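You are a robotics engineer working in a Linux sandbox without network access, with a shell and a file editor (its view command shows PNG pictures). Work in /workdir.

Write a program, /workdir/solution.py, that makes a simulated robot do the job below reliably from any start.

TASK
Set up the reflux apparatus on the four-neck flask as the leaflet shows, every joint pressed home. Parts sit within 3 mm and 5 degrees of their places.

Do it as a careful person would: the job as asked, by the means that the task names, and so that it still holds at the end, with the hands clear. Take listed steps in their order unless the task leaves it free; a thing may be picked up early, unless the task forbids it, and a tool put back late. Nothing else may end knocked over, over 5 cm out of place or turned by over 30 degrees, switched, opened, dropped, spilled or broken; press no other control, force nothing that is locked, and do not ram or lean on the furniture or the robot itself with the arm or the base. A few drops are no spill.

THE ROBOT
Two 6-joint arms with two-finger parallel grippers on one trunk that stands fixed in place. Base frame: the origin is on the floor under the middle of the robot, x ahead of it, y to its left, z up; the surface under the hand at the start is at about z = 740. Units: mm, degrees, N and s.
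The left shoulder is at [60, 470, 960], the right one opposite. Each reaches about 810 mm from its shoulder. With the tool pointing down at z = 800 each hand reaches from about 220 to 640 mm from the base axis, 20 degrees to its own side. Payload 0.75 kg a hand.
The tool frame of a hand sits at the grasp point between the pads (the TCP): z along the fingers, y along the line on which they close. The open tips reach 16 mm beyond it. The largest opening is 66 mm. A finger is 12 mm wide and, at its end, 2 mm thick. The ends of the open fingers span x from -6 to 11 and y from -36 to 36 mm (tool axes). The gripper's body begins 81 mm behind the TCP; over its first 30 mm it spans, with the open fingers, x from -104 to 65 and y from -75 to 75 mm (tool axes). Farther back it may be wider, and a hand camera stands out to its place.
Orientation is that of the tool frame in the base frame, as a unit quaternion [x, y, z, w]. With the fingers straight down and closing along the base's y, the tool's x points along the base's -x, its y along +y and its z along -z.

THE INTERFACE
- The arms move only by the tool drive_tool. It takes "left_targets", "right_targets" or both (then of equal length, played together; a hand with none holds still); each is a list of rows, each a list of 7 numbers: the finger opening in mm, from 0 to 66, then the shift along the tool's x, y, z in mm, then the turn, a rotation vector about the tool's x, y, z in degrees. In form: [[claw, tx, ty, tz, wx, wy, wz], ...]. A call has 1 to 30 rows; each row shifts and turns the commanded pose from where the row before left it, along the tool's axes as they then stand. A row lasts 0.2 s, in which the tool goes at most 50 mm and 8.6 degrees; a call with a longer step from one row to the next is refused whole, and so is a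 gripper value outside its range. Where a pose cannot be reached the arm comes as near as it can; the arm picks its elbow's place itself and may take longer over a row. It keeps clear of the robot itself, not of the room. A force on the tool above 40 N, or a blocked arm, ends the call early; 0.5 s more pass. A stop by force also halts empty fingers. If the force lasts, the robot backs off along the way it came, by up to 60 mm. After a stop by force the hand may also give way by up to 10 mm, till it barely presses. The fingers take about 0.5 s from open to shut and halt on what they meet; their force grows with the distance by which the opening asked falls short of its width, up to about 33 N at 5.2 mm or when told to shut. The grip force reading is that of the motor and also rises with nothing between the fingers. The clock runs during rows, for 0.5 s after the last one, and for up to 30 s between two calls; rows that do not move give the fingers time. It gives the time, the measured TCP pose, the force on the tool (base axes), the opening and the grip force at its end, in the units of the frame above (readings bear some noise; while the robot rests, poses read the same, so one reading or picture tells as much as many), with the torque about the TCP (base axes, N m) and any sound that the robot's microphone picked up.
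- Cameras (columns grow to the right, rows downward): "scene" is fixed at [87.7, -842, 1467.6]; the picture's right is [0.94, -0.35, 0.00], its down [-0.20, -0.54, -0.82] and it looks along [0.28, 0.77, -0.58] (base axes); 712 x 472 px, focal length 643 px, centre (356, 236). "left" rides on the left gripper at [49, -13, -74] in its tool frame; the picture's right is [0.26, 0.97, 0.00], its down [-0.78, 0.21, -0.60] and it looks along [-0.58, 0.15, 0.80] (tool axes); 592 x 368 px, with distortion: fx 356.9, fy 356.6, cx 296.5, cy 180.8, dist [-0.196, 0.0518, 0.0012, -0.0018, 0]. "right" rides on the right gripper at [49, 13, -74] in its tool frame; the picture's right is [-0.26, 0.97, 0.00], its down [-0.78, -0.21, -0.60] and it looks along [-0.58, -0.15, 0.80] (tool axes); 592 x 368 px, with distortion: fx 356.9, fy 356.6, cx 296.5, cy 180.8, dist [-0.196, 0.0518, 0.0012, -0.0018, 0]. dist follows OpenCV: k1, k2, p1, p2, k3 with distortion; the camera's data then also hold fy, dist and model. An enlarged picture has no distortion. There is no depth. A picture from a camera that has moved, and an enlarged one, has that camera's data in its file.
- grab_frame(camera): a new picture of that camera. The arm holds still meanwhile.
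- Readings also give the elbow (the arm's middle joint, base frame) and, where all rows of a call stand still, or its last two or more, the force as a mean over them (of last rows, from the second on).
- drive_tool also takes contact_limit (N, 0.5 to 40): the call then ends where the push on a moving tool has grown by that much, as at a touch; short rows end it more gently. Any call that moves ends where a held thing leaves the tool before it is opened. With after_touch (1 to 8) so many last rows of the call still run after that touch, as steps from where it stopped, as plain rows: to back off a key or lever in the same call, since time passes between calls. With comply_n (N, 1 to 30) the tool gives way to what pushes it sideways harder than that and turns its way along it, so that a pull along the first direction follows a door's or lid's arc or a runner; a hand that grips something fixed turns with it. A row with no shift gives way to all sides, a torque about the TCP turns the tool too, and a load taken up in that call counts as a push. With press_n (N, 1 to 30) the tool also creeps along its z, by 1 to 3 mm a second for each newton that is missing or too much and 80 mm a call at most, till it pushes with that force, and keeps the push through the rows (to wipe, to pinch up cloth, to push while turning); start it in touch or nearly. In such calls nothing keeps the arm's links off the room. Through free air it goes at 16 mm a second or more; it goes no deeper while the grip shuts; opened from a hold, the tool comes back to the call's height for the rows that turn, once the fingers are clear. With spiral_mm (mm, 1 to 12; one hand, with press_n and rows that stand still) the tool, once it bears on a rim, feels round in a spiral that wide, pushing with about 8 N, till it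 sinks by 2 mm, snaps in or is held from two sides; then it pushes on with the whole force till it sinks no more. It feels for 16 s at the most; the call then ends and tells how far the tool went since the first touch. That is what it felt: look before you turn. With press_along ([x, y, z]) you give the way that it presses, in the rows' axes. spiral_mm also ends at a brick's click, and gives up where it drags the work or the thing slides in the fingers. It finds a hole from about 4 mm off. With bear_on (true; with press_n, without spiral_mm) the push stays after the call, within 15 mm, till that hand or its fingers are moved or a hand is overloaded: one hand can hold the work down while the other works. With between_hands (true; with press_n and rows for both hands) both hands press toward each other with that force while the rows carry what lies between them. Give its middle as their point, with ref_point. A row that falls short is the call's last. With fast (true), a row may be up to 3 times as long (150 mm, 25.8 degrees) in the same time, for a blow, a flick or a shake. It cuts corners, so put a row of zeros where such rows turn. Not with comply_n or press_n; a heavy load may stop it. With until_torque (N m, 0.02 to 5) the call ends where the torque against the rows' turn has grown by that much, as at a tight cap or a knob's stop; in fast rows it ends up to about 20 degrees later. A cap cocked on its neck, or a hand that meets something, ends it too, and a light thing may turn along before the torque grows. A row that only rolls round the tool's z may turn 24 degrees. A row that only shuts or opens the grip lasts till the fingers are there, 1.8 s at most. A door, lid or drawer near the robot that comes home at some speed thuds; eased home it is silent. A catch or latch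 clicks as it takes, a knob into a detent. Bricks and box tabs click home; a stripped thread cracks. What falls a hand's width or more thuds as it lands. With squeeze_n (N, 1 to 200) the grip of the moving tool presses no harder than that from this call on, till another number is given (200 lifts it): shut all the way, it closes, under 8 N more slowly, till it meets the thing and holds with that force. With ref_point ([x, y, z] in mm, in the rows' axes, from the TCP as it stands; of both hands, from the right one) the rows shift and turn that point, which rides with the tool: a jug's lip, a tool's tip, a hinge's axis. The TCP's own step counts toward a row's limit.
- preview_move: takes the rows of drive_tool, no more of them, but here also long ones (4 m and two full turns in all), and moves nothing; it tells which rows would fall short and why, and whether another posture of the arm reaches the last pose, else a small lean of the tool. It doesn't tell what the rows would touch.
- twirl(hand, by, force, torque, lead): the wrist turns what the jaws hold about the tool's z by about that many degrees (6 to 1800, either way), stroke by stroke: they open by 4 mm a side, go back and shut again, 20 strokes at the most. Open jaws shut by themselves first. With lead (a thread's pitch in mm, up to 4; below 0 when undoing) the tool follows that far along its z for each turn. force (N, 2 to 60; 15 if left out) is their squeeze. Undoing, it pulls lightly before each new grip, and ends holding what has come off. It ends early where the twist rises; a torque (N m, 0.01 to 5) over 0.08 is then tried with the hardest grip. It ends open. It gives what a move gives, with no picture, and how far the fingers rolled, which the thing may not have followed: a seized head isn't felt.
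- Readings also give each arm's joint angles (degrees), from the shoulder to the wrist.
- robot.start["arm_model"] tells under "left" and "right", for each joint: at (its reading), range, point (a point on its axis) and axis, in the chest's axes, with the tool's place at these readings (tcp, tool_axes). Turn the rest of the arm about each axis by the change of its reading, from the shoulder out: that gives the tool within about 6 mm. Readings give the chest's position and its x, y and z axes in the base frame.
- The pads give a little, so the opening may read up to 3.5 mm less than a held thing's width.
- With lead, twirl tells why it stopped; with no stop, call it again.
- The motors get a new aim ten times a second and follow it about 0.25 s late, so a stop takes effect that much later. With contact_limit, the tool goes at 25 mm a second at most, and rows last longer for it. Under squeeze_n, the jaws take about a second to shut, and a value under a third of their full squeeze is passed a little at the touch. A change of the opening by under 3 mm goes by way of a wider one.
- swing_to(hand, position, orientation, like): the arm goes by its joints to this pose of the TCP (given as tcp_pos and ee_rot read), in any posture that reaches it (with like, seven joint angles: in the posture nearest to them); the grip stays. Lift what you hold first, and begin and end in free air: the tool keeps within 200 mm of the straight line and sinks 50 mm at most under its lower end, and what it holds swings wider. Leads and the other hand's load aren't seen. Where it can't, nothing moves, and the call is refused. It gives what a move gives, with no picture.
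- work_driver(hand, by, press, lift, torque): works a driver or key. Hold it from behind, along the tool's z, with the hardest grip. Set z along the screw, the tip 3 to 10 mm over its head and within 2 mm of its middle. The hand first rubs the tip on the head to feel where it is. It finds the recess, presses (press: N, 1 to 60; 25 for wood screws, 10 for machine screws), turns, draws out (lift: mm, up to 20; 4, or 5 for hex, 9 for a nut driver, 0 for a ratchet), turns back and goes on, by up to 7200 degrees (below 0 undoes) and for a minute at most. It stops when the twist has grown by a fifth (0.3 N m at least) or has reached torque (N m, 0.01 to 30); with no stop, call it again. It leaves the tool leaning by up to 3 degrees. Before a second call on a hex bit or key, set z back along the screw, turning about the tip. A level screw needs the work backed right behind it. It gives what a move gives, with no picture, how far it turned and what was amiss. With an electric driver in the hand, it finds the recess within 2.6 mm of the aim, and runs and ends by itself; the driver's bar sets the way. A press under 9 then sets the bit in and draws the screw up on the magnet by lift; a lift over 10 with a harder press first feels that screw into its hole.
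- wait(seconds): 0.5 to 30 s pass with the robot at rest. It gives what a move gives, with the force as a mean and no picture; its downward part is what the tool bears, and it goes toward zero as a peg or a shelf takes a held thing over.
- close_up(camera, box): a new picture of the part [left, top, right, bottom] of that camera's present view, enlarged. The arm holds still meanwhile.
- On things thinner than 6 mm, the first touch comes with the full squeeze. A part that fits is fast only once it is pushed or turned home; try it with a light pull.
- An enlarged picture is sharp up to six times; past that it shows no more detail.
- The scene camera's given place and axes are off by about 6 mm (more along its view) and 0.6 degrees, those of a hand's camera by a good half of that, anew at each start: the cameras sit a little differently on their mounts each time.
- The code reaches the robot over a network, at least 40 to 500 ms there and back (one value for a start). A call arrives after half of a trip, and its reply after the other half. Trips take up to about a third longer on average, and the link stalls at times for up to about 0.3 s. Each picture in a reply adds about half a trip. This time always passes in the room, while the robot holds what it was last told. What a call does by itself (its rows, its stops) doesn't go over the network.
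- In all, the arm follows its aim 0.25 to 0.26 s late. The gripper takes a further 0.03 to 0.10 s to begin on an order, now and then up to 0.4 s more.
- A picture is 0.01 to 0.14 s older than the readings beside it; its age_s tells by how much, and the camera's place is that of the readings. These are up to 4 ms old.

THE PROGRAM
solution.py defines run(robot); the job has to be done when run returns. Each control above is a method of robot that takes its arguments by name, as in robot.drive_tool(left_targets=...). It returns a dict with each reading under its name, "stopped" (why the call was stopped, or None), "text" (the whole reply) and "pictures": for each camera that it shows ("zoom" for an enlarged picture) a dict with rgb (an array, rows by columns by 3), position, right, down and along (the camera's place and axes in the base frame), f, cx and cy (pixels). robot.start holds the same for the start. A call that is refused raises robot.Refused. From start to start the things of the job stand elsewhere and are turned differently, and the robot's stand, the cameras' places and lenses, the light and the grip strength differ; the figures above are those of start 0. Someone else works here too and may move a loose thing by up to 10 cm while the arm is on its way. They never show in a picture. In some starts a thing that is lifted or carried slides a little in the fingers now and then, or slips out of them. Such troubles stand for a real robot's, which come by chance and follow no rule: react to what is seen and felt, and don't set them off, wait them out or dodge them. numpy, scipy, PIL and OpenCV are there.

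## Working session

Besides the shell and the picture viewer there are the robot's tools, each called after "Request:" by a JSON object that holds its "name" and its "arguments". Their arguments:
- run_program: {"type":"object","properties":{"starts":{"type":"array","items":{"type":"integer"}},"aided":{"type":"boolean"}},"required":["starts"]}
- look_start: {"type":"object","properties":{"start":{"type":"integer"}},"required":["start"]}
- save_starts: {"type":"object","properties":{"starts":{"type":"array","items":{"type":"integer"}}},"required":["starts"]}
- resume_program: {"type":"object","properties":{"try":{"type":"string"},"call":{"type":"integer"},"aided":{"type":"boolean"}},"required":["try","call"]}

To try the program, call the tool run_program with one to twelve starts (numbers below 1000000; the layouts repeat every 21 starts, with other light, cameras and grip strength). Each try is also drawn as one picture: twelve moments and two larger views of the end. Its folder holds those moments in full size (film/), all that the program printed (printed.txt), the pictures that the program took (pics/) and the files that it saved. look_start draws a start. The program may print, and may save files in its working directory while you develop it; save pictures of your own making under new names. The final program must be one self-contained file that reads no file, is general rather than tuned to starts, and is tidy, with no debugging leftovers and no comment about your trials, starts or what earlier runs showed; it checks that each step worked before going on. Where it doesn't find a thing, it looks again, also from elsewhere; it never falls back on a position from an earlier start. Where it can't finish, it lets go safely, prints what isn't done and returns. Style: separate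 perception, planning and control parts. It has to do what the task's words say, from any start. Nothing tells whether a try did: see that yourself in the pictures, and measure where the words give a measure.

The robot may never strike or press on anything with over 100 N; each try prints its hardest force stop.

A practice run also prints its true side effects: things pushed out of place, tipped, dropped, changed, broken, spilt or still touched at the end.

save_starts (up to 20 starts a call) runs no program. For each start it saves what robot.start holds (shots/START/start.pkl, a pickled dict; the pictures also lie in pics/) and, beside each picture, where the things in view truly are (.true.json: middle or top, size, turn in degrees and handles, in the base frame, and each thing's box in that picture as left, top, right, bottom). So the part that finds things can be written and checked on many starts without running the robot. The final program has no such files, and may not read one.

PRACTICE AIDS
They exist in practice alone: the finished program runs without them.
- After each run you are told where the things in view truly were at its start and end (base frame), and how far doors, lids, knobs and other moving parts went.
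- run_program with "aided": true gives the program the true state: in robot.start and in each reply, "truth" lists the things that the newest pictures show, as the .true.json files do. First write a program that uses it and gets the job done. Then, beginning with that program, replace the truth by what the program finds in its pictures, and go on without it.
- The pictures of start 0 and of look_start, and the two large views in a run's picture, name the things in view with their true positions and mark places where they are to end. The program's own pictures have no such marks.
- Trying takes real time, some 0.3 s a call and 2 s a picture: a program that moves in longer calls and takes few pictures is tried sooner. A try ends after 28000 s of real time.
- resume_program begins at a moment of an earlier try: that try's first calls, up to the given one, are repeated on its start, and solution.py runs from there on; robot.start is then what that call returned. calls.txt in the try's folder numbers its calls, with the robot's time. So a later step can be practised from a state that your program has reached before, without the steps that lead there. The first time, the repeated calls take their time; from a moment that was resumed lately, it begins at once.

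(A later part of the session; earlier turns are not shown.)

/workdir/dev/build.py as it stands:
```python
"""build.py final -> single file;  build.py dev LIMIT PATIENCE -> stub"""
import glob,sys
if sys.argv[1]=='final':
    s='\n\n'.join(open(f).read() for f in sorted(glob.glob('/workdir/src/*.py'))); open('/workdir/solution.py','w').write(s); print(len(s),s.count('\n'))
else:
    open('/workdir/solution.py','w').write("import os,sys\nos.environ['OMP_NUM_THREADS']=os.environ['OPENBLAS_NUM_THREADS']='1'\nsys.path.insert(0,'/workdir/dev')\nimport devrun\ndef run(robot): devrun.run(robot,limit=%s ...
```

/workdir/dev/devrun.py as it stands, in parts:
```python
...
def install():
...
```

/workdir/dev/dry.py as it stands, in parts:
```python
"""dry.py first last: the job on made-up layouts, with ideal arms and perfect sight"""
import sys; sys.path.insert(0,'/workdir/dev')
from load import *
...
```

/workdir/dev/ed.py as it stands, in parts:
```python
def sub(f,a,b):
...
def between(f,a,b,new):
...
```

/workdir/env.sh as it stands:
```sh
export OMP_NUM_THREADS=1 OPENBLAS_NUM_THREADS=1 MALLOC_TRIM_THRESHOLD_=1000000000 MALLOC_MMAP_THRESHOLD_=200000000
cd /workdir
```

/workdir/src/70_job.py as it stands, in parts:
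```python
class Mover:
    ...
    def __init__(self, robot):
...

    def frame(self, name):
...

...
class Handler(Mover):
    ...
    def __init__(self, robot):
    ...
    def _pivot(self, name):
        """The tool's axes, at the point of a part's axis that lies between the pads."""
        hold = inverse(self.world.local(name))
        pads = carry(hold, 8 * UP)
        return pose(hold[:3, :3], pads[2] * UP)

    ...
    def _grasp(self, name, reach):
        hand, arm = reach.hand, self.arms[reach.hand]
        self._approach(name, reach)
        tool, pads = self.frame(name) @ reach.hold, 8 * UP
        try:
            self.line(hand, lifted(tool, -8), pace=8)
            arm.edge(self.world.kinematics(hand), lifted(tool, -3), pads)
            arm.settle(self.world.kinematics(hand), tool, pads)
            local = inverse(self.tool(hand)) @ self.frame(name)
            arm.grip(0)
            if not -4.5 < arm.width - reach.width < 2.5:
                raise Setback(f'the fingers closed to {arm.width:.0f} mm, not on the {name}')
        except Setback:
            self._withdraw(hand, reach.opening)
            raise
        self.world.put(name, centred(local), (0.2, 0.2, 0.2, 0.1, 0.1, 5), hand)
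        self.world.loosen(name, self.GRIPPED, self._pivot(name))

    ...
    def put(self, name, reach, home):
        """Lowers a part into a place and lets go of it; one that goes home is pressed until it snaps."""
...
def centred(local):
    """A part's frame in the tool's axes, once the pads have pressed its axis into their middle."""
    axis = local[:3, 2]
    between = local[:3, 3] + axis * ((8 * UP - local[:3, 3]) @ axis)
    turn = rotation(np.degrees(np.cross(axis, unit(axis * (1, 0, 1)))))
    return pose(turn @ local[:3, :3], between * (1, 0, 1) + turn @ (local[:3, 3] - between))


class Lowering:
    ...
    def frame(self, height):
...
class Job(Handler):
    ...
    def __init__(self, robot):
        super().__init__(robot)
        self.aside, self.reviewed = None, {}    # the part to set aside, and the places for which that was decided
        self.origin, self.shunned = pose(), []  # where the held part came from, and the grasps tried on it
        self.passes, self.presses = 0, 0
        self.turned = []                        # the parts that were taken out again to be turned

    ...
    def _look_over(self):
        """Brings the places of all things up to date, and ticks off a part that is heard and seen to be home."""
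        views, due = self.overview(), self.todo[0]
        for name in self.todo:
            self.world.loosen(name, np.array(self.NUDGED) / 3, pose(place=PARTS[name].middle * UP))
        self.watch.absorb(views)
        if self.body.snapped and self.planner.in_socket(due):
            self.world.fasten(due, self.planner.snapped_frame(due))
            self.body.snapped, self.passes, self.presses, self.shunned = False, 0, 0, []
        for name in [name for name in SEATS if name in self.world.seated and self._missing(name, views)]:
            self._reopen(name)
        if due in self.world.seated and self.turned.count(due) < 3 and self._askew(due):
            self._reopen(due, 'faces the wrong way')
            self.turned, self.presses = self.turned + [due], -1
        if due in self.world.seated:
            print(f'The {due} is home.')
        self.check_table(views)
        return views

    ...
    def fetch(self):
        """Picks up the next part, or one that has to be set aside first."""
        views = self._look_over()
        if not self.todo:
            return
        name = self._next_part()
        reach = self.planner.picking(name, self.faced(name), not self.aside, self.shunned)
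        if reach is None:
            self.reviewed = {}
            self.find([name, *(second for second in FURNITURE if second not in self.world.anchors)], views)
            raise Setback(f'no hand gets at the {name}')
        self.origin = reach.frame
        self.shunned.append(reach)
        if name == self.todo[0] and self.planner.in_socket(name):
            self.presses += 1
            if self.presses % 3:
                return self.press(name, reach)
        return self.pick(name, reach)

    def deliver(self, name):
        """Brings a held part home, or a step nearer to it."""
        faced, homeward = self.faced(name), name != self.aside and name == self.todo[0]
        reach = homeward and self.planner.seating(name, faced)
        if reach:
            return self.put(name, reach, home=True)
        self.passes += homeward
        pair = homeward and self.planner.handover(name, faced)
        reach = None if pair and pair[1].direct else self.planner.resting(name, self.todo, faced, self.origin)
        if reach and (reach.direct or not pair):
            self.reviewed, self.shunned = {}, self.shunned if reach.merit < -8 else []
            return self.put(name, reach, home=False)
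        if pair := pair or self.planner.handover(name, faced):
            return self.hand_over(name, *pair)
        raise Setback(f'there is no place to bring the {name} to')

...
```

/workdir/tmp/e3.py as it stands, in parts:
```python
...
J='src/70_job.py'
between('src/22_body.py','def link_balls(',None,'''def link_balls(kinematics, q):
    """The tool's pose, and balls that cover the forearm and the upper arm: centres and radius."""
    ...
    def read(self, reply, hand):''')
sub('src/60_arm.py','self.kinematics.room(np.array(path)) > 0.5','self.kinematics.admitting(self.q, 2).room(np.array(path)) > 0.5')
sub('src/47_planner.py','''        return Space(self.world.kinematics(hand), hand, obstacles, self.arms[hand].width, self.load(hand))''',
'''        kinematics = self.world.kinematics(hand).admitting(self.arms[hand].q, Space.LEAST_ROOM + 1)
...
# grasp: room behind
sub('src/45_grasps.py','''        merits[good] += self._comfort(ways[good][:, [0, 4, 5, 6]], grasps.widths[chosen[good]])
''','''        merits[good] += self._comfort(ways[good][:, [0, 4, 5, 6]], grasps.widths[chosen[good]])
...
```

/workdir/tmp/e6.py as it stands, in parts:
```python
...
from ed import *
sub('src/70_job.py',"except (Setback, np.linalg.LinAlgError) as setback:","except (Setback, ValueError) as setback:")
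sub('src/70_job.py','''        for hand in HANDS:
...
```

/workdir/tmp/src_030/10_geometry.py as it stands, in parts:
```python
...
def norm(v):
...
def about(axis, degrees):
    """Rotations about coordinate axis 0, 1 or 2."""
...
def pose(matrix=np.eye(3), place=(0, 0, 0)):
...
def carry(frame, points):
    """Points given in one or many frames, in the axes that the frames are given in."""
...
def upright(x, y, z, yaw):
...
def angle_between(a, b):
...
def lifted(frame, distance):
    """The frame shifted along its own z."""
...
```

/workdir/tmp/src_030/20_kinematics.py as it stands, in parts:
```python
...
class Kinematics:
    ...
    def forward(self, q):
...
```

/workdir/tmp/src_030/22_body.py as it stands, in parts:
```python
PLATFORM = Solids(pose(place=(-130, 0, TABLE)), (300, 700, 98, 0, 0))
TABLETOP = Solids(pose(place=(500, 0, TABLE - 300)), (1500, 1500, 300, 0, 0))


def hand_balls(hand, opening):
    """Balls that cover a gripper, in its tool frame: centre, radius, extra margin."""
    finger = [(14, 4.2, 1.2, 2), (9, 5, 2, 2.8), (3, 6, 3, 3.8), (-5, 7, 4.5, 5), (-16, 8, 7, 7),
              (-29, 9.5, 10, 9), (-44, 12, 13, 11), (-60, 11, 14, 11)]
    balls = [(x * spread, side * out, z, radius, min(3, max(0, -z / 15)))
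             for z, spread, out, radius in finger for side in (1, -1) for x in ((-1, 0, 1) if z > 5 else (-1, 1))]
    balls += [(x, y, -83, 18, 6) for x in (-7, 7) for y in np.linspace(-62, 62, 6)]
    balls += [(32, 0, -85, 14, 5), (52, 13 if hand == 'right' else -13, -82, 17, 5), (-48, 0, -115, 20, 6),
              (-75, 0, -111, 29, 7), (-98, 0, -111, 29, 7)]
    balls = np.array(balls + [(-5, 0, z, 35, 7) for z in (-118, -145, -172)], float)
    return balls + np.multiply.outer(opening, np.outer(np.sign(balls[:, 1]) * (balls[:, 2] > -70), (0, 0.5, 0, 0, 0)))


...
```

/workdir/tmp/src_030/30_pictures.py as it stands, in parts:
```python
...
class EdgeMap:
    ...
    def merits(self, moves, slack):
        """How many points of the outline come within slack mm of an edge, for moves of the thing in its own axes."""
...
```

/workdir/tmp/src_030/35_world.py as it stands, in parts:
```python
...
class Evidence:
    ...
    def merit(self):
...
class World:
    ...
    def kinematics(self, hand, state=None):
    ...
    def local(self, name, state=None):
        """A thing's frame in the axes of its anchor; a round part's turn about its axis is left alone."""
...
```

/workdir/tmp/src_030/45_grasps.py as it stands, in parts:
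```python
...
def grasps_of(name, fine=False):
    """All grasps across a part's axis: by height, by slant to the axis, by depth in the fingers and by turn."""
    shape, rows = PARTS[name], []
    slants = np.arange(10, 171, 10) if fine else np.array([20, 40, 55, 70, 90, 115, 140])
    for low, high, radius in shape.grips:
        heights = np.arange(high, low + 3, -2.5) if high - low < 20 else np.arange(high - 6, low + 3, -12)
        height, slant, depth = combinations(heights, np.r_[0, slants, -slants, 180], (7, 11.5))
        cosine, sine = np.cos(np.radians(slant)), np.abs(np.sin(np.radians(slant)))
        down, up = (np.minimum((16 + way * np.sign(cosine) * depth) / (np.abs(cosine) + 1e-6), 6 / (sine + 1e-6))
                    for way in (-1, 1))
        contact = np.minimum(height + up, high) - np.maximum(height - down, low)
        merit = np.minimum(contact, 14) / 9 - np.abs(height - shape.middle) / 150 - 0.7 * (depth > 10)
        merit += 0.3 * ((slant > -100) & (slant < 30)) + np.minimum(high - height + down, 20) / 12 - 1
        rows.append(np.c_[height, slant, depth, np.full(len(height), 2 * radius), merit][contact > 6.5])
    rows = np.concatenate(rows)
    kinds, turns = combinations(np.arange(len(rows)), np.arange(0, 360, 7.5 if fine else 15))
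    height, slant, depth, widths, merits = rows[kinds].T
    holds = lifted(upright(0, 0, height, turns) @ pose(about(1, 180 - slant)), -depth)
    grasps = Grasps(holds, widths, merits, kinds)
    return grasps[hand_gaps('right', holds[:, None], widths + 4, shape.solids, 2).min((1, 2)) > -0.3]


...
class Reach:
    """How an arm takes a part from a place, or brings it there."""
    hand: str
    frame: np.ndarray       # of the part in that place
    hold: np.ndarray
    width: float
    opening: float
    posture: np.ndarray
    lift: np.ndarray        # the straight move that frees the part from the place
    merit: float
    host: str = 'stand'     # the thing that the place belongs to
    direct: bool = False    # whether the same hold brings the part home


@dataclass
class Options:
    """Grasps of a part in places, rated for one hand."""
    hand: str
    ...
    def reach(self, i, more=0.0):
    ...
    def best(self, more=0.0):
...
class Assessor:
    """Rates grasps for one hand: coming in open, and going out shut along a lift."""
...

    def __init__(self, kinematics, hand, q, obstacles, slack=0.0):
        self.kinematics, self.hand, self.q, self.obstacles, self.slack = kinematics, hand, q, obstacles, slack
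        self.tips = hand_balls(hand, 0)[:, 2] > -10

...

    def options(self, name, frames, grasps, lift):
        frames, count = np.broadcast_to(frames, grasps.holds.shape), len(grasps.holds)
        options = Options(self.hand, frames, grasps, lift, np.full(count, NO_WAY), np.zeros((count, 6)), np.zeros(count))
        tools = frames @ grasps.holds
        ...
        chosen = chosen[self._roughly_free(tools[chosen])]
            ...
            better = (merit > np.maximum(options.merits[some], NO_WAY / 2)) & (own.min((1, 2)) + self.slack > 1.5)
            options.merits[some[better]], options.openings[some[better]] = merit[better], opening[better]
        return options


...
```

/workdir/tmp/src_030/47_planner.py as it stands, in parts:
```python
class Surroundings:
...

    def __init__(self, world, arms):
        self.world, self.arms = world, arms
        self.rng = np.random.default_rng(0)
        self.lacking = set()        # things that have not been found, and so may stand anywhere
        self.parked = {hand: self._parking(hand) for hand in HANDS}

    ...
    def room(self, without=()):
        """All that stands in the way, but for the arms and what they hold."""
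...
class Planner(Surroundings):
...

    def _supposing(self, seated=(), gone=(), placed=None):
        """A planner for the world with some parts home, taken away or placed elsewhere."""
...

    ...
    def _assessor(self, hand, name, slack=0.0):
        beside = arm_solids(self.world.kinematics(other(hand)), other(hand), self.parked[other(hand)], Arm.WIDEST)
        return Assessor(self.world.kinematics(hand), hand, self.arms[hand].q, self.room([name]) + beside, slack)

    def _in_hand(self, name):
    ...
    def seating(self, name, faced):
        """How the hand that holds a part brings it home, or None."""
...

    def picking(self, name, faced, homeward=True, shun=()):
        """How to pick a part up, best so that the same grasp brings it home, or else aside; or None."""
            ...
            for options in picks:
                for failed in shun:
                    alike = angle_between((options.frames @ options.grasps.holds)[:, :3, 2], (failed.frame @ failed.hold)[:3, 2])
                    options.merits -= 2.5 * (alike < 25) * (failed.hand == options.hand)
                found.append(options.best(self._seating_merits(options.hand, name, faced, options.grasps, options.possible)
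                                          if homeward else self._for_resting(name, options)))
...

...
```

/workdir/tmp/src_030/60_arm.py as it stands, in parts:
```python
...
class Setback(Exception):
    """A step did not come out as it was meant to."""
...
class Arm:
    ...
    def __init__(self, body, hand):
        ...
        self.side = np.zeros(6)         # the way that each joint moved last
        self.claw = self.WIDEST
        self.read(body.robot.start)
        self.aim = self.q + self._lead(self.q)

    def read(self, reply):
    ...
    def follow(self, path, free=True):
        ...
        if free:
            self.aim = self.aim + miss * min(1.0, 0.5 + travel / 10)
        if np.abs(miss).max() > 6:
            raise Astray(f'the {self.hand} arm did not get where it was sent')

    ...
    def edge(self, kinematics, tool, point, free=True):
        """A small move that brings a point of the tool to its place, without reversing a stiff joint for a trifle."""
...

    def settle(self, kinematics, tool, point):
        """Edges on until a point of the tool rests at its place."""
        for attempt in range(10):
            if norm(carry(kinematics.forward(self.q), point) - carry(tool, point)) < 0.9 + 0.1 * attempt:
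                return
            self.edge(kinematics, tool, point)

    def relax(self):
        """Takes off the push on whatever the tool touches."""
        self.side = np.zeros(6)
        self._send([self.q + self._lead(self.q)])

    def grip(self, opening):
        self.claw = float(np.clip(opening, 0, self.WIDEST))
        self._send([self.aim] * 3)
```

```bash
. /workdir/env.sh; cd /workdir; cp -r src tmp/src_034; cat > tmp/e1.py <<'EOF'
import sys; sys.path.insert(0,'/workdir/dev')
from ed import *
between('src/22_body.py','def hand_balls','    balls += [(x, y, -83','''def hand_balls(hand, opening):
    """Balls that cover a gripper, in its tool frame: centre, radius, extra margin."""
    balls = [(x, side * out, z, radius, min(3, max(0, -z / 15)))
             for z, xs, out, radius in FINGER for side in (1, -1) for x in xs]
''')
sub('src/22_body.py','''(1500, 1500, 300, 0, 0))
''','''(1500, 1500, 300, 0, 0))
PADS = np.array([3.0, 0, 8])    # the middle of the pads, in the tool's frame
# A finger from its tip back, as rows of balls: z, their x, how far they lie out from the pad, radius.
FINGER = [(14.5, (-1.2, 3.5, 8.2), 1.2, 2), (9, (-1.7, 3, 7.7), 2, 2.8), (3, (-2.2, 7.2), 3, 3.8),
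          (-5, (-4, 8), 4.5, 5), (-16, (-6.5, 8), 7, 7), (-29, (-9.5, 9.5), 10, 9), (-46, (-15, 0, 15), 13, 11),
          (-60, (-11, 11), 14, 11)]
''')
sub('src/45_grasps.py','''    holds = lifted(upright(0, 0, height, turns) @ pose(about(1, 180 - slant)), -depth)
''','''    holds = lifted(upright(0, 0, height, turns) @ pose(about(1, 180 - slant)), -depth) @ pose(place=(-PADS[0], 0, 0))
''')
sub('src/70_job.py','''        pads = carry(hold, 8 * UP)
        return pose(hold[:3, :3], pads[2] * UP)''','''        return pose(hold[:3, :3], carry(hold, PADS)[2] * UP)''')
sub('src/70_job.py','''        tool, pads = self.frame(name) @ reach.hold, 8 * UP
''','''        tool = self.frame(name) @ reach.hold
''')
sub('src/70_job.py','lifted(tool, -3), pads)','lifted(tool, -3), PADS)')
sub('src/70_job.py','tool, pads)','tool, PADS)')
sub('src/70_job.py','((8 * UP - local[:3, 3]) @ axis)','((PADS - local[:3, 3]) @ axis)')
EOF
python3 tmp/e1.py; sed -n 1,25p src/22_body.py; grep -n "8 \* UP" src/[0-8]*; cat tmp/plan.py; cat dev/devrun.py; grep -c ok tmp/dry.log; tail -3 tmp/dry.log | cut -c1-300; ps aux | grep dry.py
```

```text
PLATFORM = Solids(pose(place=(-130, 0, TABLE)), (300, 700, 98, 0, 0))
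TABLETOP = Solids(pose(place=(500, 0, TABLE - 300)), (1500, 1500, 300, 0, 0))
PADS = np.array([3.0, 0, 8])    # the middle of the pads, in the tool's frame
# A finger from its tip back, as rows of balls: z, their x, how far they lie out from the pad, radius.
FINGER = [(14.5, (-1.2, 3.5, 8.2), 1.2, 2), (9, (-1.7, 3, 7.7), 2, 2.8), (3, (-2.2, 7.2), 3, 3.8),
          (-5, (-4, 8), 4.5, 5), (-16, (-6.5, 8), 7, 7), (-29, (-9.5, 9.5), 10, 9), (-46, (-15, 0, 15), 13, 11),
          (-60, (-11, 11), 14, 11)]


def hand_balls(hand, opening):
    """Balls that cover a gripper, in its tool frame: centre, radius, extra margin."""
    balls = [(x, side * out, z, radius, min(3, max(0, -z / 15)))
             for z, xs, out, radius in FINGER for side in (1, -1) for x in xs]
    balls += [(x, y, -83, 18, 6) for x in (-7, 7) for y in np.linspace(-62, 62, 6)]
    balls += [(32, 0, -85, 14, 5), (52, 13 if hand == 'right' else -13, -82, 17, 5), (-48, 0, -115, 20, 6),
              (-75, 0, -111, 29, 7), (-98, 0, -111, 29, 7)]
    balls = np.array(balls + [(-5, 0, z, 35, 7) for z in (-118, -145, -172)], float)
    return balls + np.multiply.outer(opening, np.outer(np.sign(balls[:, 1]) * (balls[:, 2] > -70), (0, 0.5, 0, 0, 0)))


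def hand_gaps(hand, tools, openings, solids, far):
    """From each ball of a gripper to the solids, margins taken off; tools has one more axis than openings."""
    balls = hand_balls(hand, openings)[..., None, :, :]
    return solids.distance(carry(tools, balls[..., :3]), balls[..., 3] + balls[..., 4], far)

src/15_shapes.py:112:    adapter.ring(58, 5.7).sockets['top'] = pose(place=58 * UP)
src/15_shapes.py:145:    stand.tube(20, 73, 4.5, frame=pose(about(1, 90), 128.8 * UP)).tube(124.2, 133.5, 19.4, rims='lh')
src/20_kinematics.py:98:        return np.stack([sum(mass * (np.cross(middle - pivots[j], -0.0098 * UP) * axes[j]).sum(-1)
import sys; sys.path.insert(0,'/workdir/dev')
from load import *
class A:
    def __init__(s,q): s.q=q; s.width=66.
def setup(d):
    import rec
    start,P=rec.read(d+'/pics.pkl'); start['pictures']={p['cam']:dict(p,rgb=rec.rgb(p)) for p in P[:3]}; D=pickle.load(open(d+'/fit.pkl','rb')); w=World(start)
    for k,F in D['poses'].items():
        if k[:4]=='leaf':
            if abs(F[1,3]-D['poses']['stand'][1,3])>200: continue
            k='leaflet'
        w.put(k,F,[1]*6)
    arms={h:A(None) for h in HANDS}; p=Planner(w,arms)
    for h in HANDS: arms[h].q=p.parked[h]
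    return w,p,arms
def desc(r):
    z=r.hold[:3,2]; a=angle_between(z,-UP)*(1 if r.hold[2,0]<0 else -1); return '%s h%.0f a%.0f m%.1f'%(r.hand[0],(r.hold[2,3]+7*z[2]),a,r.merit)
if __name__=='__main__':
  for d in sys.argv[1:]:
    w,p,arms=setup(d); t0=time.process_time(); out=[]; todo=list(SEATS); check=True
    for it in range(14):
        if not todo: break
        aside=p.in_the_way(todo) if check else None; check=bool(aside); name=aside or todo[0]
        faced=name in FACINGS; r=p.picking(name,faced,not aside); o=name[:4]+' '
        if r is None: out.append(o+'NOPICK'); w.put(name,p.seat(name),[1]*6); todo.remove(name); continue
        origin=r.frame; show=not r.direct; o+=desc(r)
        for i in range(4):
            w.put(name,inverse(r.hold),[1]*6,r.hand); arms[r.hand].q=r.posture; arms[r.hand].width=r.width-1; arms[other(r.hand)].q=p.parked[other(r.hand)]; arms[other(r.hand)].width=66
            s=None if aside else p.seating(name,faced)
            if s: o+='/%.1f'%s.merit; todo.remove(name); break
            h=None if aside else p.handover(name,faced)
            if not(h and h[1].direct):
                s=p.resting(name,todo,faced,origin)
                if s and (s.direct or not h): o+=' REST %s %s %s %s'%(s.host,s.frame[:2,3].round(),round(s.frame[2,2]),s.direct); break
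            if not h: o+=' STUCK'; break
            r=h[1]; o+=' >>'+desc(r)
        if show: out.append(o)
        if s: w.put(name,s.frame,[1]*6)
        else: break
        for h in HANDS: arms[h].q=p.parked[h]; arms[h].width=66
    print(d[-4:],round(time.process_time()-t0),todo,' | '.join(out),flush=True)
"""dev harness: runs src/ with tracing into log.txt and labelled views into views.pkl"""
import load,functools,traceback
from load import *
NAMES={'red septum':'septum','thermometer adapter':'adapter','dropping funnel':'funnel','bulb condenser':'condenser','yellow thermometer':'thermometer','green stopper':'stopper','drying tube':'drying tube'}
S=dict(depth=0,t=0,calls=0,pics=0,job=None,truth={},views=[],cpu=time.process_time())
def log(*a): print('%4d %4.0f %3.0f'%(S['calls'],S['t'],time.process_time()-S['cpu']),' '*S['depth']+' '.join(str(x) for x in a),file=S['log'],flush=True)
def desc(r):
    if isinstance(r,Reach):
        z=r.hold[:3,2]; a=angle_between(z,-UP)*(1 if r.hold[2,0]<0 else -1); return '<%s h%.0f a%.0f o%.0f m%.1f %s %s q%s>'%(r.hand[0],(r.hold[2,3]+7*z[2]),a,r.opening,r.merit,r.host[:4],r.frame[:3,3].round().astype(int).tolist(),r.posture.round().astype(int).tolist())
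    if isinstance(r,(str,bool,np.bool_)): return str(r)
    if isinstance(r,(float,int,np.floating)): return '%.1f'%r
    if isinstance(r,(list,tuple)) and r and isinstance(r[0],str): return ','.join(r)
    if isinstance(r,(list,tuple)) and r and isinstance(r[0],View): return 'v'+','.join(str(v.i) for v in r[-6:])
    return ''
def trace(cls,name,after=None,quiet=False):
    f=getattr(cls,name)
    @functools.wraps(f)
    def g(self,*a,**k):
        if not quiet: log(name,*filter(None,map(desc,a)))
        S['depth']+=1
        try:
            r=f(self,*a,**k)
            if after: after(self,r,*a,**k)
            return r
        except Setback as e:
            if not getattr(e,'seen',0): log('!!',e); e.seen=1
            raise
        except ValueError as e:
            if not getattr(e,'seen',0): log('!! BUG',traceback.format_exc()); e.seen=1
            raise
        finally: S['depth']-=1
    setattr(cls,name,g)
def centre(name,F):
    off={'funnel':3.5,'condenser':10.5}.get(name,0); L=210 if name=='thermometer' else PARTS[name].length
    return carry(F,(0,off,L/2))
def errors(names=None):
    j=S['job']; E={n:centre(n,j.frame(n))-t['centre'] for n,t in S['truth'].items() if n in j.world.anchors}
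    g=np.median(list(E.values()),0) if E else 0
    return ' '.join('%s%s'%(n[:4],(e-g).round().astype(int).tolist()) for n,e in E.items() if not names or n in names)+' gauge %s'%np.round(g)
class Tap:
    def __init__(s,robot): s.robot=robot; s.start=robot.start; s.Refused=robot.Refused; s.note(robot.start)
    def note(s,r):
        S['t']=r.get('time',S['t'])
        for t in r.get('truth') or []:
            if t['name'] in NAMES: S['truth'][NAMES[t['name']]]=t
    def __getattr__(s,name):
        def call(**kw):
            S['calls']+=1
            if S['calls']>S['limit'] or os.path.exists('/workdir/STOP') or os.path.exists('STOP'): raise TimeoutError
            r=getattr(s.robot,name)(**kw); s.note(r); S['last']=r
            pickle.dump(dict(n=S['calls'],name=name,kw=kw,r={k:v for k,v in r.items() if k not in('pictures','truth','text')},want=S.pop('want',None)),S['c']); S['c'].flush()
            extra=[l for l in r.get('text','').split('\n') if l.startswith('heard') or 'reach' in l or 'short' in l]
            if extra or r.get('stopped'): log('#',name,r.get('stopped'),extra)
            return r
        return call
def flush_views(watch):
    w=watch.world
    for v in S['views']:
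        pickle.dump(dict(i=v.i,cam=v.picture.camera,jpg=cv2.imencode('.jpg',v.picture.rgb[...,::-1],[cv2.IMWRITE_JPEG_QUALITY,96,cv2.IMWRITE_JPEG_SAMPLING_FACTOR,cv2.IMWRITE_JPEG_SAMPLING_FACTOR_444])[1],
            picture={k:x for k,x in v.picture.__dict__.items() if k not in('rgb','tones')},marks=v.marks.__dict__,postures=v.postures,openings=v.openings,call=v.call,truth=v.truth,
            world={k:copy.copy(getattr(w,k)) for k in('mean','anchors','holders','seated')},sd=np.sqrt(np.diag(w.covariance)),cov=w.covariance.copy(),clutter=(w.clutter.frames,w.clutter.sizes)),S['f'])
    S['f'].flush(); S['views']=[]
def install():
    def viewed(self,v,*a): v.i=S['pics']; v.call=S['calls']; v.truth=(S.get('last') or {}).get('truth'); S['pics']+=1; S['views'].append(v)
    trace(Watch,'_view',viewed,True)
    f=Arm._send
    def send(self,aims):
        if 'stand' in S['job'].world.anchors and S['job'].surveyed: flush_views(S['job'].watch)
        return f(self,aims)
    fo=Arm.follow
    def follow(self,path,free=True): S['want']=dict(hand=self.hand,q0=self.q.copy(),path=np.array(path),aim=self.aim.copy(),side=self.side.copy(),free=free); return fo(self,path,free)
    Arm.follow=follow
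    gr=Arm.grip
    def grip(self,o):
        j=S['job']; n=S.get('picking'); at=lambda:(inverse(j.frame(n))@j.tool(self.hand))[:3,3].round(1)
        a=o==0 and at(); gr(self,o)
        if o==0: log('close',S['hold'][:3,3].round(1),a,at())
    Arm.grip=grip
    ap=Handler._approach
    def approach(s,n,r): S['picking']=n; S['hold']=r.hold; return ap(s,n,r)
    Handler._approach=approach
    Arm._send=send; Job.surveyed=False
    def surveyed(self,r): self.surveyed=True; log(errors())
    trace(Mover,'survey',surveyed)
    trace(Watch,'take_stock',lambda s,r,v:log('lacks',[n for n in SHAPES if n not in s.world.anchors],errors()))
    trace(Mover,'find',lambda s,r,names,*a,**k:log(errors(names)))
    trace(Mover,'look_at',lambda s,r,*a,**k:log('look_at',[(v.i,v.picture.camera) for v in r]),True)
    trace(Handler,'_track',lambda s,r,name,views,*a:log('track',name,r,desc(views),*['%d/%d/%d %d:%.2f;'%(*astuple(e)[:4],e.fidelity) for v in views for e in [s.world.evidence(name,v)]],errors([name]) if S['truth'] else ''),True)
    for n in('pick','put','hand_over','press'): trace(Handler,n)
    trace(Handler,'_grasp',lambda s,r,name,reach:log('width %.1f of %.1f'%(s.arms[reach.hand].width,reach.width)),True)
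    trace(Handler,'_take_aim',lambda s,r,name,reach,l:log('aim sd %.2f'%np.sqrt(np.trace(l.doubt())),'change',gap(reach.frame@reach.hold,l.tool(0)).round(1)),True)
    trace(Planner,'in_the_way',lambda s,r,t:log('in_the_way',r),True)
    def stepped(s,r,h): S.setdefault('steps',[]).append('%.0f:%.1f/%.1f'%(h,r,s.offset()[1]))
    trace(Lowering,'_step',stepped,True)
    def lg(s,*a):
        if S.get('steps'): log('descend',*S.pop('steps'),'F',np.round(S['last'].get('left_ft_force',0)),np.round(S['last'].get('right_ft_force',0)))
    lt=Handler._let_go
    def let_go(s,*a): lg(s); return lt(s,*a)
    Handler._let_go=let_go
    pt=Handler.put
    def put(s,*a,**k):
        try: return pt(s,*a,**k)
        finally: lg(s)
    Handler.put=put
    trace(Job,'_look_over',lambda s,r:log('over',desc(r),*['%s %.1f/%.1f'%(n[:4],*s.planner.off_seat(n)) for n in SEATS if s.planner.in_socket(n)]),True)
    trace(Job,'advance',quiet=True)
def run(robot,hook=None,limit=1500,patience=None):
    if os.path.exists('/workdir/STOP'): os.remove('/workdir/STOP')
    S['limit']=limit; Job.PATIENCE=patience or Job.PATIENCE
    S['log']=open('log.txt','w'); S['c']=open('calls.pkl','wb'); S['f']=open('views.pkl','wb'); pickle.dump({k:v if k!='pictures' else {c:{a:(b if a!='rgb' else np.zeros(b.shape,'u1')) for a,b in p.items()} for c,p in v.items()} for k,v in robot.start.items()},S['f'])
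    install(); job=S['job']=Job(Tap(robot))
    try: hook(job) if hook else job.run()
    except TimeoutError: log('limit')
    except Exception: log(traceback.format_exc()); print(traceback.format_exc()[-600:])
    finally: flush_views(job.watch); log('end pics',S['pics'])
94
     adap l h50 a-100 o50 m13.6 | sept l h39 a70 o51 m15.7 | cond l h134 a20 o60 m17.8 | funn l h127 a-20 o58 m18.7 | dryi r h57 a120 o40 m14.9 | stop r h36 a60 o51 m9.0 | REST rack [ -71. -199.] 1 True | stop l h39 a-40 o51 m17.7 | ther l h164 a-70 o33 m18.5
99 ok 73s [450. -50.] ho35,220 ra-31,-180 ad-82,-255U se31,138L co110,211U16 fu52,-168U16 dr101,-289U st37,-99U th35,220U16 
     adap r h46 a0 o50 m19.3 | sept l h40 a90 o38 m14.5 | cond l h174 a70 o36 m16.1 | funn r h127 a10 o58 m24.6 | funn l h91 a-90 o45 m8.4 | dryi r h59 a-40 o53 m19.0 | stop r h42 a70 o51 m14.3 | ther l h107 a-60 o33 m24.7 | ther r h164 a20 o20 m8.4
agent    12754  0.0  0.0   4320  2616 ?        S    04:15   0:00 grep dry.py
```

```bash
. /workdir/env.sh; cd /workdir; cat > tmp/e2.py <<'EOF'
import sys; sys.path.insert(0,'/workdir/dev')
from ed import *
between('src/60_arm.py','    def settle','    def relax','''    def settle(self, kinematics, tool, point):
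        """Edges on until a point of the tool rests at its place, but does not push on where it gets no nearer."""
        trail = []
        for attempt in range(10):
            miss = norm(carry(kinematics.forward(self.q), point) - carry(tool, point))
            if miss < 0.9 + 0.1 * attempt:
                return
            if attempt > 2 and miss > max(trail[-3][0] - 0.5, 1.8):
                self._correct(trail[-3][1] - self.drift)
                self.relax()
                break
            trail.append((miss, self.drift))
            self.edge(kinematics, tool, point)
        if miss > 5:
            raise Setback(f'the {self.hand} hand was held up {miss:.0f} mm short')

''')
sub('src/60_arm.py','''            self.aim = self.aim + miss * min(1.0, 0.5 + travel / 10)
''','''            self._correct(miss * min(1.0, 0.5 + travel / 10))
''')
sub('src/60_arm.py','''    def follow(self''','''    def _correct(self, change):
        self.aim, self.drift = self.aim + change, self.drift + change

    def follow(self''')
sub('src/60_arm.py','''        self.claw = self.WIDEST
''','''        self.drift = np.zeros(6)        # by how much the reckoned command has been corrected in all
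        self.claw = self.WIDEST
''')
sub('src/45_grasps.py','''    direct: bool = False    # whether the same hold brings the part home
''','''    direct: bool = False    # whether the same hold brings the part home

    @property
    def tool(self):
        return self.frame @ self.hold
''')
sub('src/45_grasps.py','''    def __init__(self, kinematics, hand, q, obstacles, slack=0.0):
        self.kinematics, self.hand, self.q, self.obstacles, self.slack = kinematics, hand, q, obstacles, slack
''','''    def __init__(self, kinematics, hand, q, obstacles, slack=0.0, tried=()):
        self.kinematics, self.hand, self.q, self.obstacles, self.slack = kinematics, hand, q, obstacles, slack
        self.tried = [reach.tool for reach in tried if reach.hand == hand]
''')
sub('src/45_grasps.py','''    def options(self, name''','''    def _staleness(self, tools):
        """How much poses of the tool are like those that were tried in vain."""
        likeness = np.zeros(len(tools))
        for tool in self.tried:
            slant, roll = (angle_between(tools[:, :3, axis], tool[:3, axis]) for axis in (2, 0))
            likeness += (norm(tools[:, :3, 3] - tool[:3, 3]) < 80) * (slant < 25) * (1.5 + 1.5 * (roll < 35))
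        return likeness

    def options(self, name''')
sub('src/45_grasps.py','''            options.merits[some[better]], options.openings[some[better]] = merit[better], opening[better]
''','''            options.merits[some[better]], options.openings[some[better]] = merit[better], opening[better]
        options.merits -= self._staleness(tools)
''')
sub('src/47_planner.py','''        return Assessor(self.world.kinematics(hand), hand, self.arms[hand].q, self.room([name]) + beside, slack)
''','''        obstacles = self.room([name]) + beside
        return Assessor(self.world.kinematics(hand), hand, self.arms[hand].q, obstacles, slack, self.tried)
''')
sub('src/47_planner.py','''    def _supposing(self''','''    def __init__(self, world, arms):
        super().__init__(world, arms)
        self.tried = []     # the reaches that were made since a part last came home

    def _supposing(self''')
sub('src/47_planner.py','homeward=True, shun=()):','homeward=True):')
between('src/47_planner.py','                for failed in shun:','                found.append(options.best(self._seating','')
import re
for f in ('src/47_planner.py','src/70_job.py'):
    s=open(f).read(); s=re.sub(r'\b(reach|moving)\.frame @ \1\.hold',r'\1.tool',s); open(f,'w').write(s)
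sub('src/70_job.py','''        self.origin, self.shunned = pose(), []  # where the held part came from, and the grasps tried on it
''','''        self.origin, self.misses = pose(), 0    # where the held part came from, and how often its hold has failed
''')
sub('src/70_job.py','self.body.snapped, self.passes, self.presses, self.shunned = False, 0, 0, []','self.body.snapped, self.passes, self.presses, self.planner.tried = False, 0, 0, []')
sub('src/70_job.py','not self.aside, self.shunned)','not self.aside)')
sub('src/70_job.py','''        self.origin = reach.frame
        self.shunned.append(reach)
''','''        self.origin, self.misses = reach.frame, 0
        self.planner.tried.append(reach)
''')
sub('src/70_job.py','''        reach = homeward and self.planner.seating(name, faced)
        if reach:
            return self.put(name, reach, home=True)
        self.passes += homeward
''','''        reach = homeward and self.misses < 3 and self.planner.seating(name, faced)
        if reach:
            self.misses += 1
            self.planner.tried.append(reach)
            return self.put(name, reach, home=True)
        self.passes, self.misses = self.passes + homeward, 0
''')
sub('src/70_job.py','''            self.reviewed, self.shunned = {}, self.shunned if reach.merit < -8 else []
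''','''            self.reviewed = {}
''')
EOF
python3 tmp/e2.py; grep -n "shun\|\.tool\b" src/[0-8]*.py | cut -c1-170; ( python3 tmp/plan.py runs/018_start100[89] runs/019_start101* runs/020_start10* > tmp/plan2.log 2>&1 & ); time python3 dev/dry.py - 53 42
```

```text
src/45_grasps.py:97:        self.tried = [reach.tool for reach in tried if reach.hand == hand]
src/47_planner.py:69:            path.append(kinematics.nearest(lifted(reach.tool, -back), path[-1]))
src/47_planner.py:80:        path = kinematics.nearest(lifted(reach.tool, [0, -BACK]), reach.posture)
src/47_planner.py:267:        step = gap(reach.tool, reach.frame @ hold)
src/47_planner.py:300:        path = kinematics.nearest(lifted(moving.tool, [0, -BACK]), moving.posture)
src/70_job.py:216:            step = gap(reach.tool, self.frame(name) @ reach.hold)
src/70_job.py:230:            local = inverse(self.tool(hand)) @ self.frame(name)
src/70_job.py:243:        self.line(hand, lifted(self.tool(hand), -BACK), pace=8)
src/70_job.py:262:            if norm(carry(inverse(frame), self.tool(hand)[:3, 3])[:2]) < 25:
src/70_job.py:263:                self.world.put(name, inverse(self.tool(hand)) @ frame, Watch.FOUND[True], hand)
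src/70_job.py:270:        self.line(reach.hand, shifted(self.tool(reach.hand), reach.lift), pace=6, free=False)
src/70_job.py:294:        self.go(hand, self.world.kinematics(hand).nearest(lowering.tool(lowering.top), reach.posture))
src/70_job.py:307:                self.line(hand, lowering.tool(lowering.top), pace=6, free=False)
src/70_job.py:371:        if self.offset()[0] - height > 12 or norm(gap(self.mover.tool(self.hand), self.tool(height))[3:]) > 3:
src/70_job.py:372:            arm.line(kinematics, self.tool(height), pace=6, free=free)
src/70_job.py:374:            arm.edge(kinematics, self.tool(height), self.world.local(self.name)[:3, 3], free)
53 ok 46s [ 450. -200.] ho-41,228 ra4,-163 ad-114,208U16 se-151,19L co-86,-36U fu94,250U dr137,199U st-27,-262U th-41,228U16 
     adap r h47 a20 o50 m19.3 | sept r h39 a-40 o51 m14.8 | cond r h135 a20 o60 m19.2 | funn l h164 a-40 o49 m18.5 | dryi r h62 a70 o53 m15.4 | !! the right arm finds no free way | dryi r h62 a70 o53 m12.4 | stop r h37 a-40 o51 m17.7 | ther r h162 a-55 o33 m18.8
42 FAIL 98s [400.  50.] ho-43,250 ra-54,-196 ad102,-192L se68,20U12 co-125,-15U fu105,104U dr69,154U st95,-92U th-43,250U16 
     adap r h50 a70 o50 m17.4 | !! no hand gets at the septum | !! no hand gets at the septum | !! no hand gets at the septum | !! no hand gets at the septum | !! no hand gets at the septum | !! no hand gets at the septum | !! no hand gets at the septum | !! no hand gets at the septum | !! no hand gets at the septum | !! no hand gets at the septum | !! no hand gets at the septum
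real	2m47.190s
user	2m26.316s
sys	0m2.494s
```

```bash
. /workdir/env.sh; cd /workdir; sleep 420; cat tmp/plan2.log; tail -2 tmp/d.log
```

```text
1008 17 [] 
1009 78 [] funn r h164 a-40 m21.9 REST rack [ 294. -231.] 1 True | ther l h162 a-40 m15.9 REST stand [491. 272.] 0 True
1010 30 [] adap r h17 a-90 m8.1 REST stand [293.  34.] 0 True | cond l h119 a-60 m24.4 >>r h83 a-90 m8.4/8.2
1011 17 [] 
1012 38 [] stop r h35 a20 m10.8 REST rack [ 360. -188.] 1 True
1013 20 [] 
1014 18 [] 
1015 71 [] funn r h166 a70 m20.8 REST rack [ 514. -400.] 1 True | dryi r h57 a-40 m20.2 REST rack [ 346. -400.] 1 True
1016 22 [] 
1017 15 [] 
1018 47 [] dryi r h58 a-20 m21.3 REST rack [ 482. -420.] 1 True | funn r h167 a20 m24.2 >>l h88 a-70 m8.2/8.3
1019 14 [] 
1020 15 [] 
1021 13 [] 
1022 27 [] cond r h172 a-40 m24.4 >>l h108 a-55 m8.3/8.3
1023 25 [] sept r h8 a-180 m23.7 >>l h40 a0 m8.4/8.4
1024 30 [] funn l h116 a30 m24.3 >>r h88 a-90 m8.5/8.3
1025 27 [] 
1026 42 [] cond r h171 a-55 m16.4 REST stand [306. 149.] 1 True
18000 10383 0.448 held 0.92 seated 0.88 inverted 0.85 recall 0.902 median 1.44 p90 3.47 false/pic 4.08
21001 11549 0.432 held 0.92 seated 0.90 inverted 0.85 recall 0.901 median 1.42 p90 3.64 false/pic 3.65
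```

```bash
. /workdir/env.sh; cd /workdir; cat tmp/plan2.log | tail -1; python3 dev/build.py dev 850 14; cat solution.py; python3 -c "import sys; sys.path.insert(0,'/workdir/dev'); import devrun; devrun.install()"
```

```text
1027 33 [] stop r h32 a-30 m10.9 REST rack [ 287. -153.] 1 True
import os,sys
os.environ['OMP_NUM_THREADS']=os.environ['OPENBLAS_NUM_THREADS']='1'
sys.path.insert(0,'/workdir/dev')
import devrun
def run(robot): devrun.run(robot,limit=850,patience=14)
```

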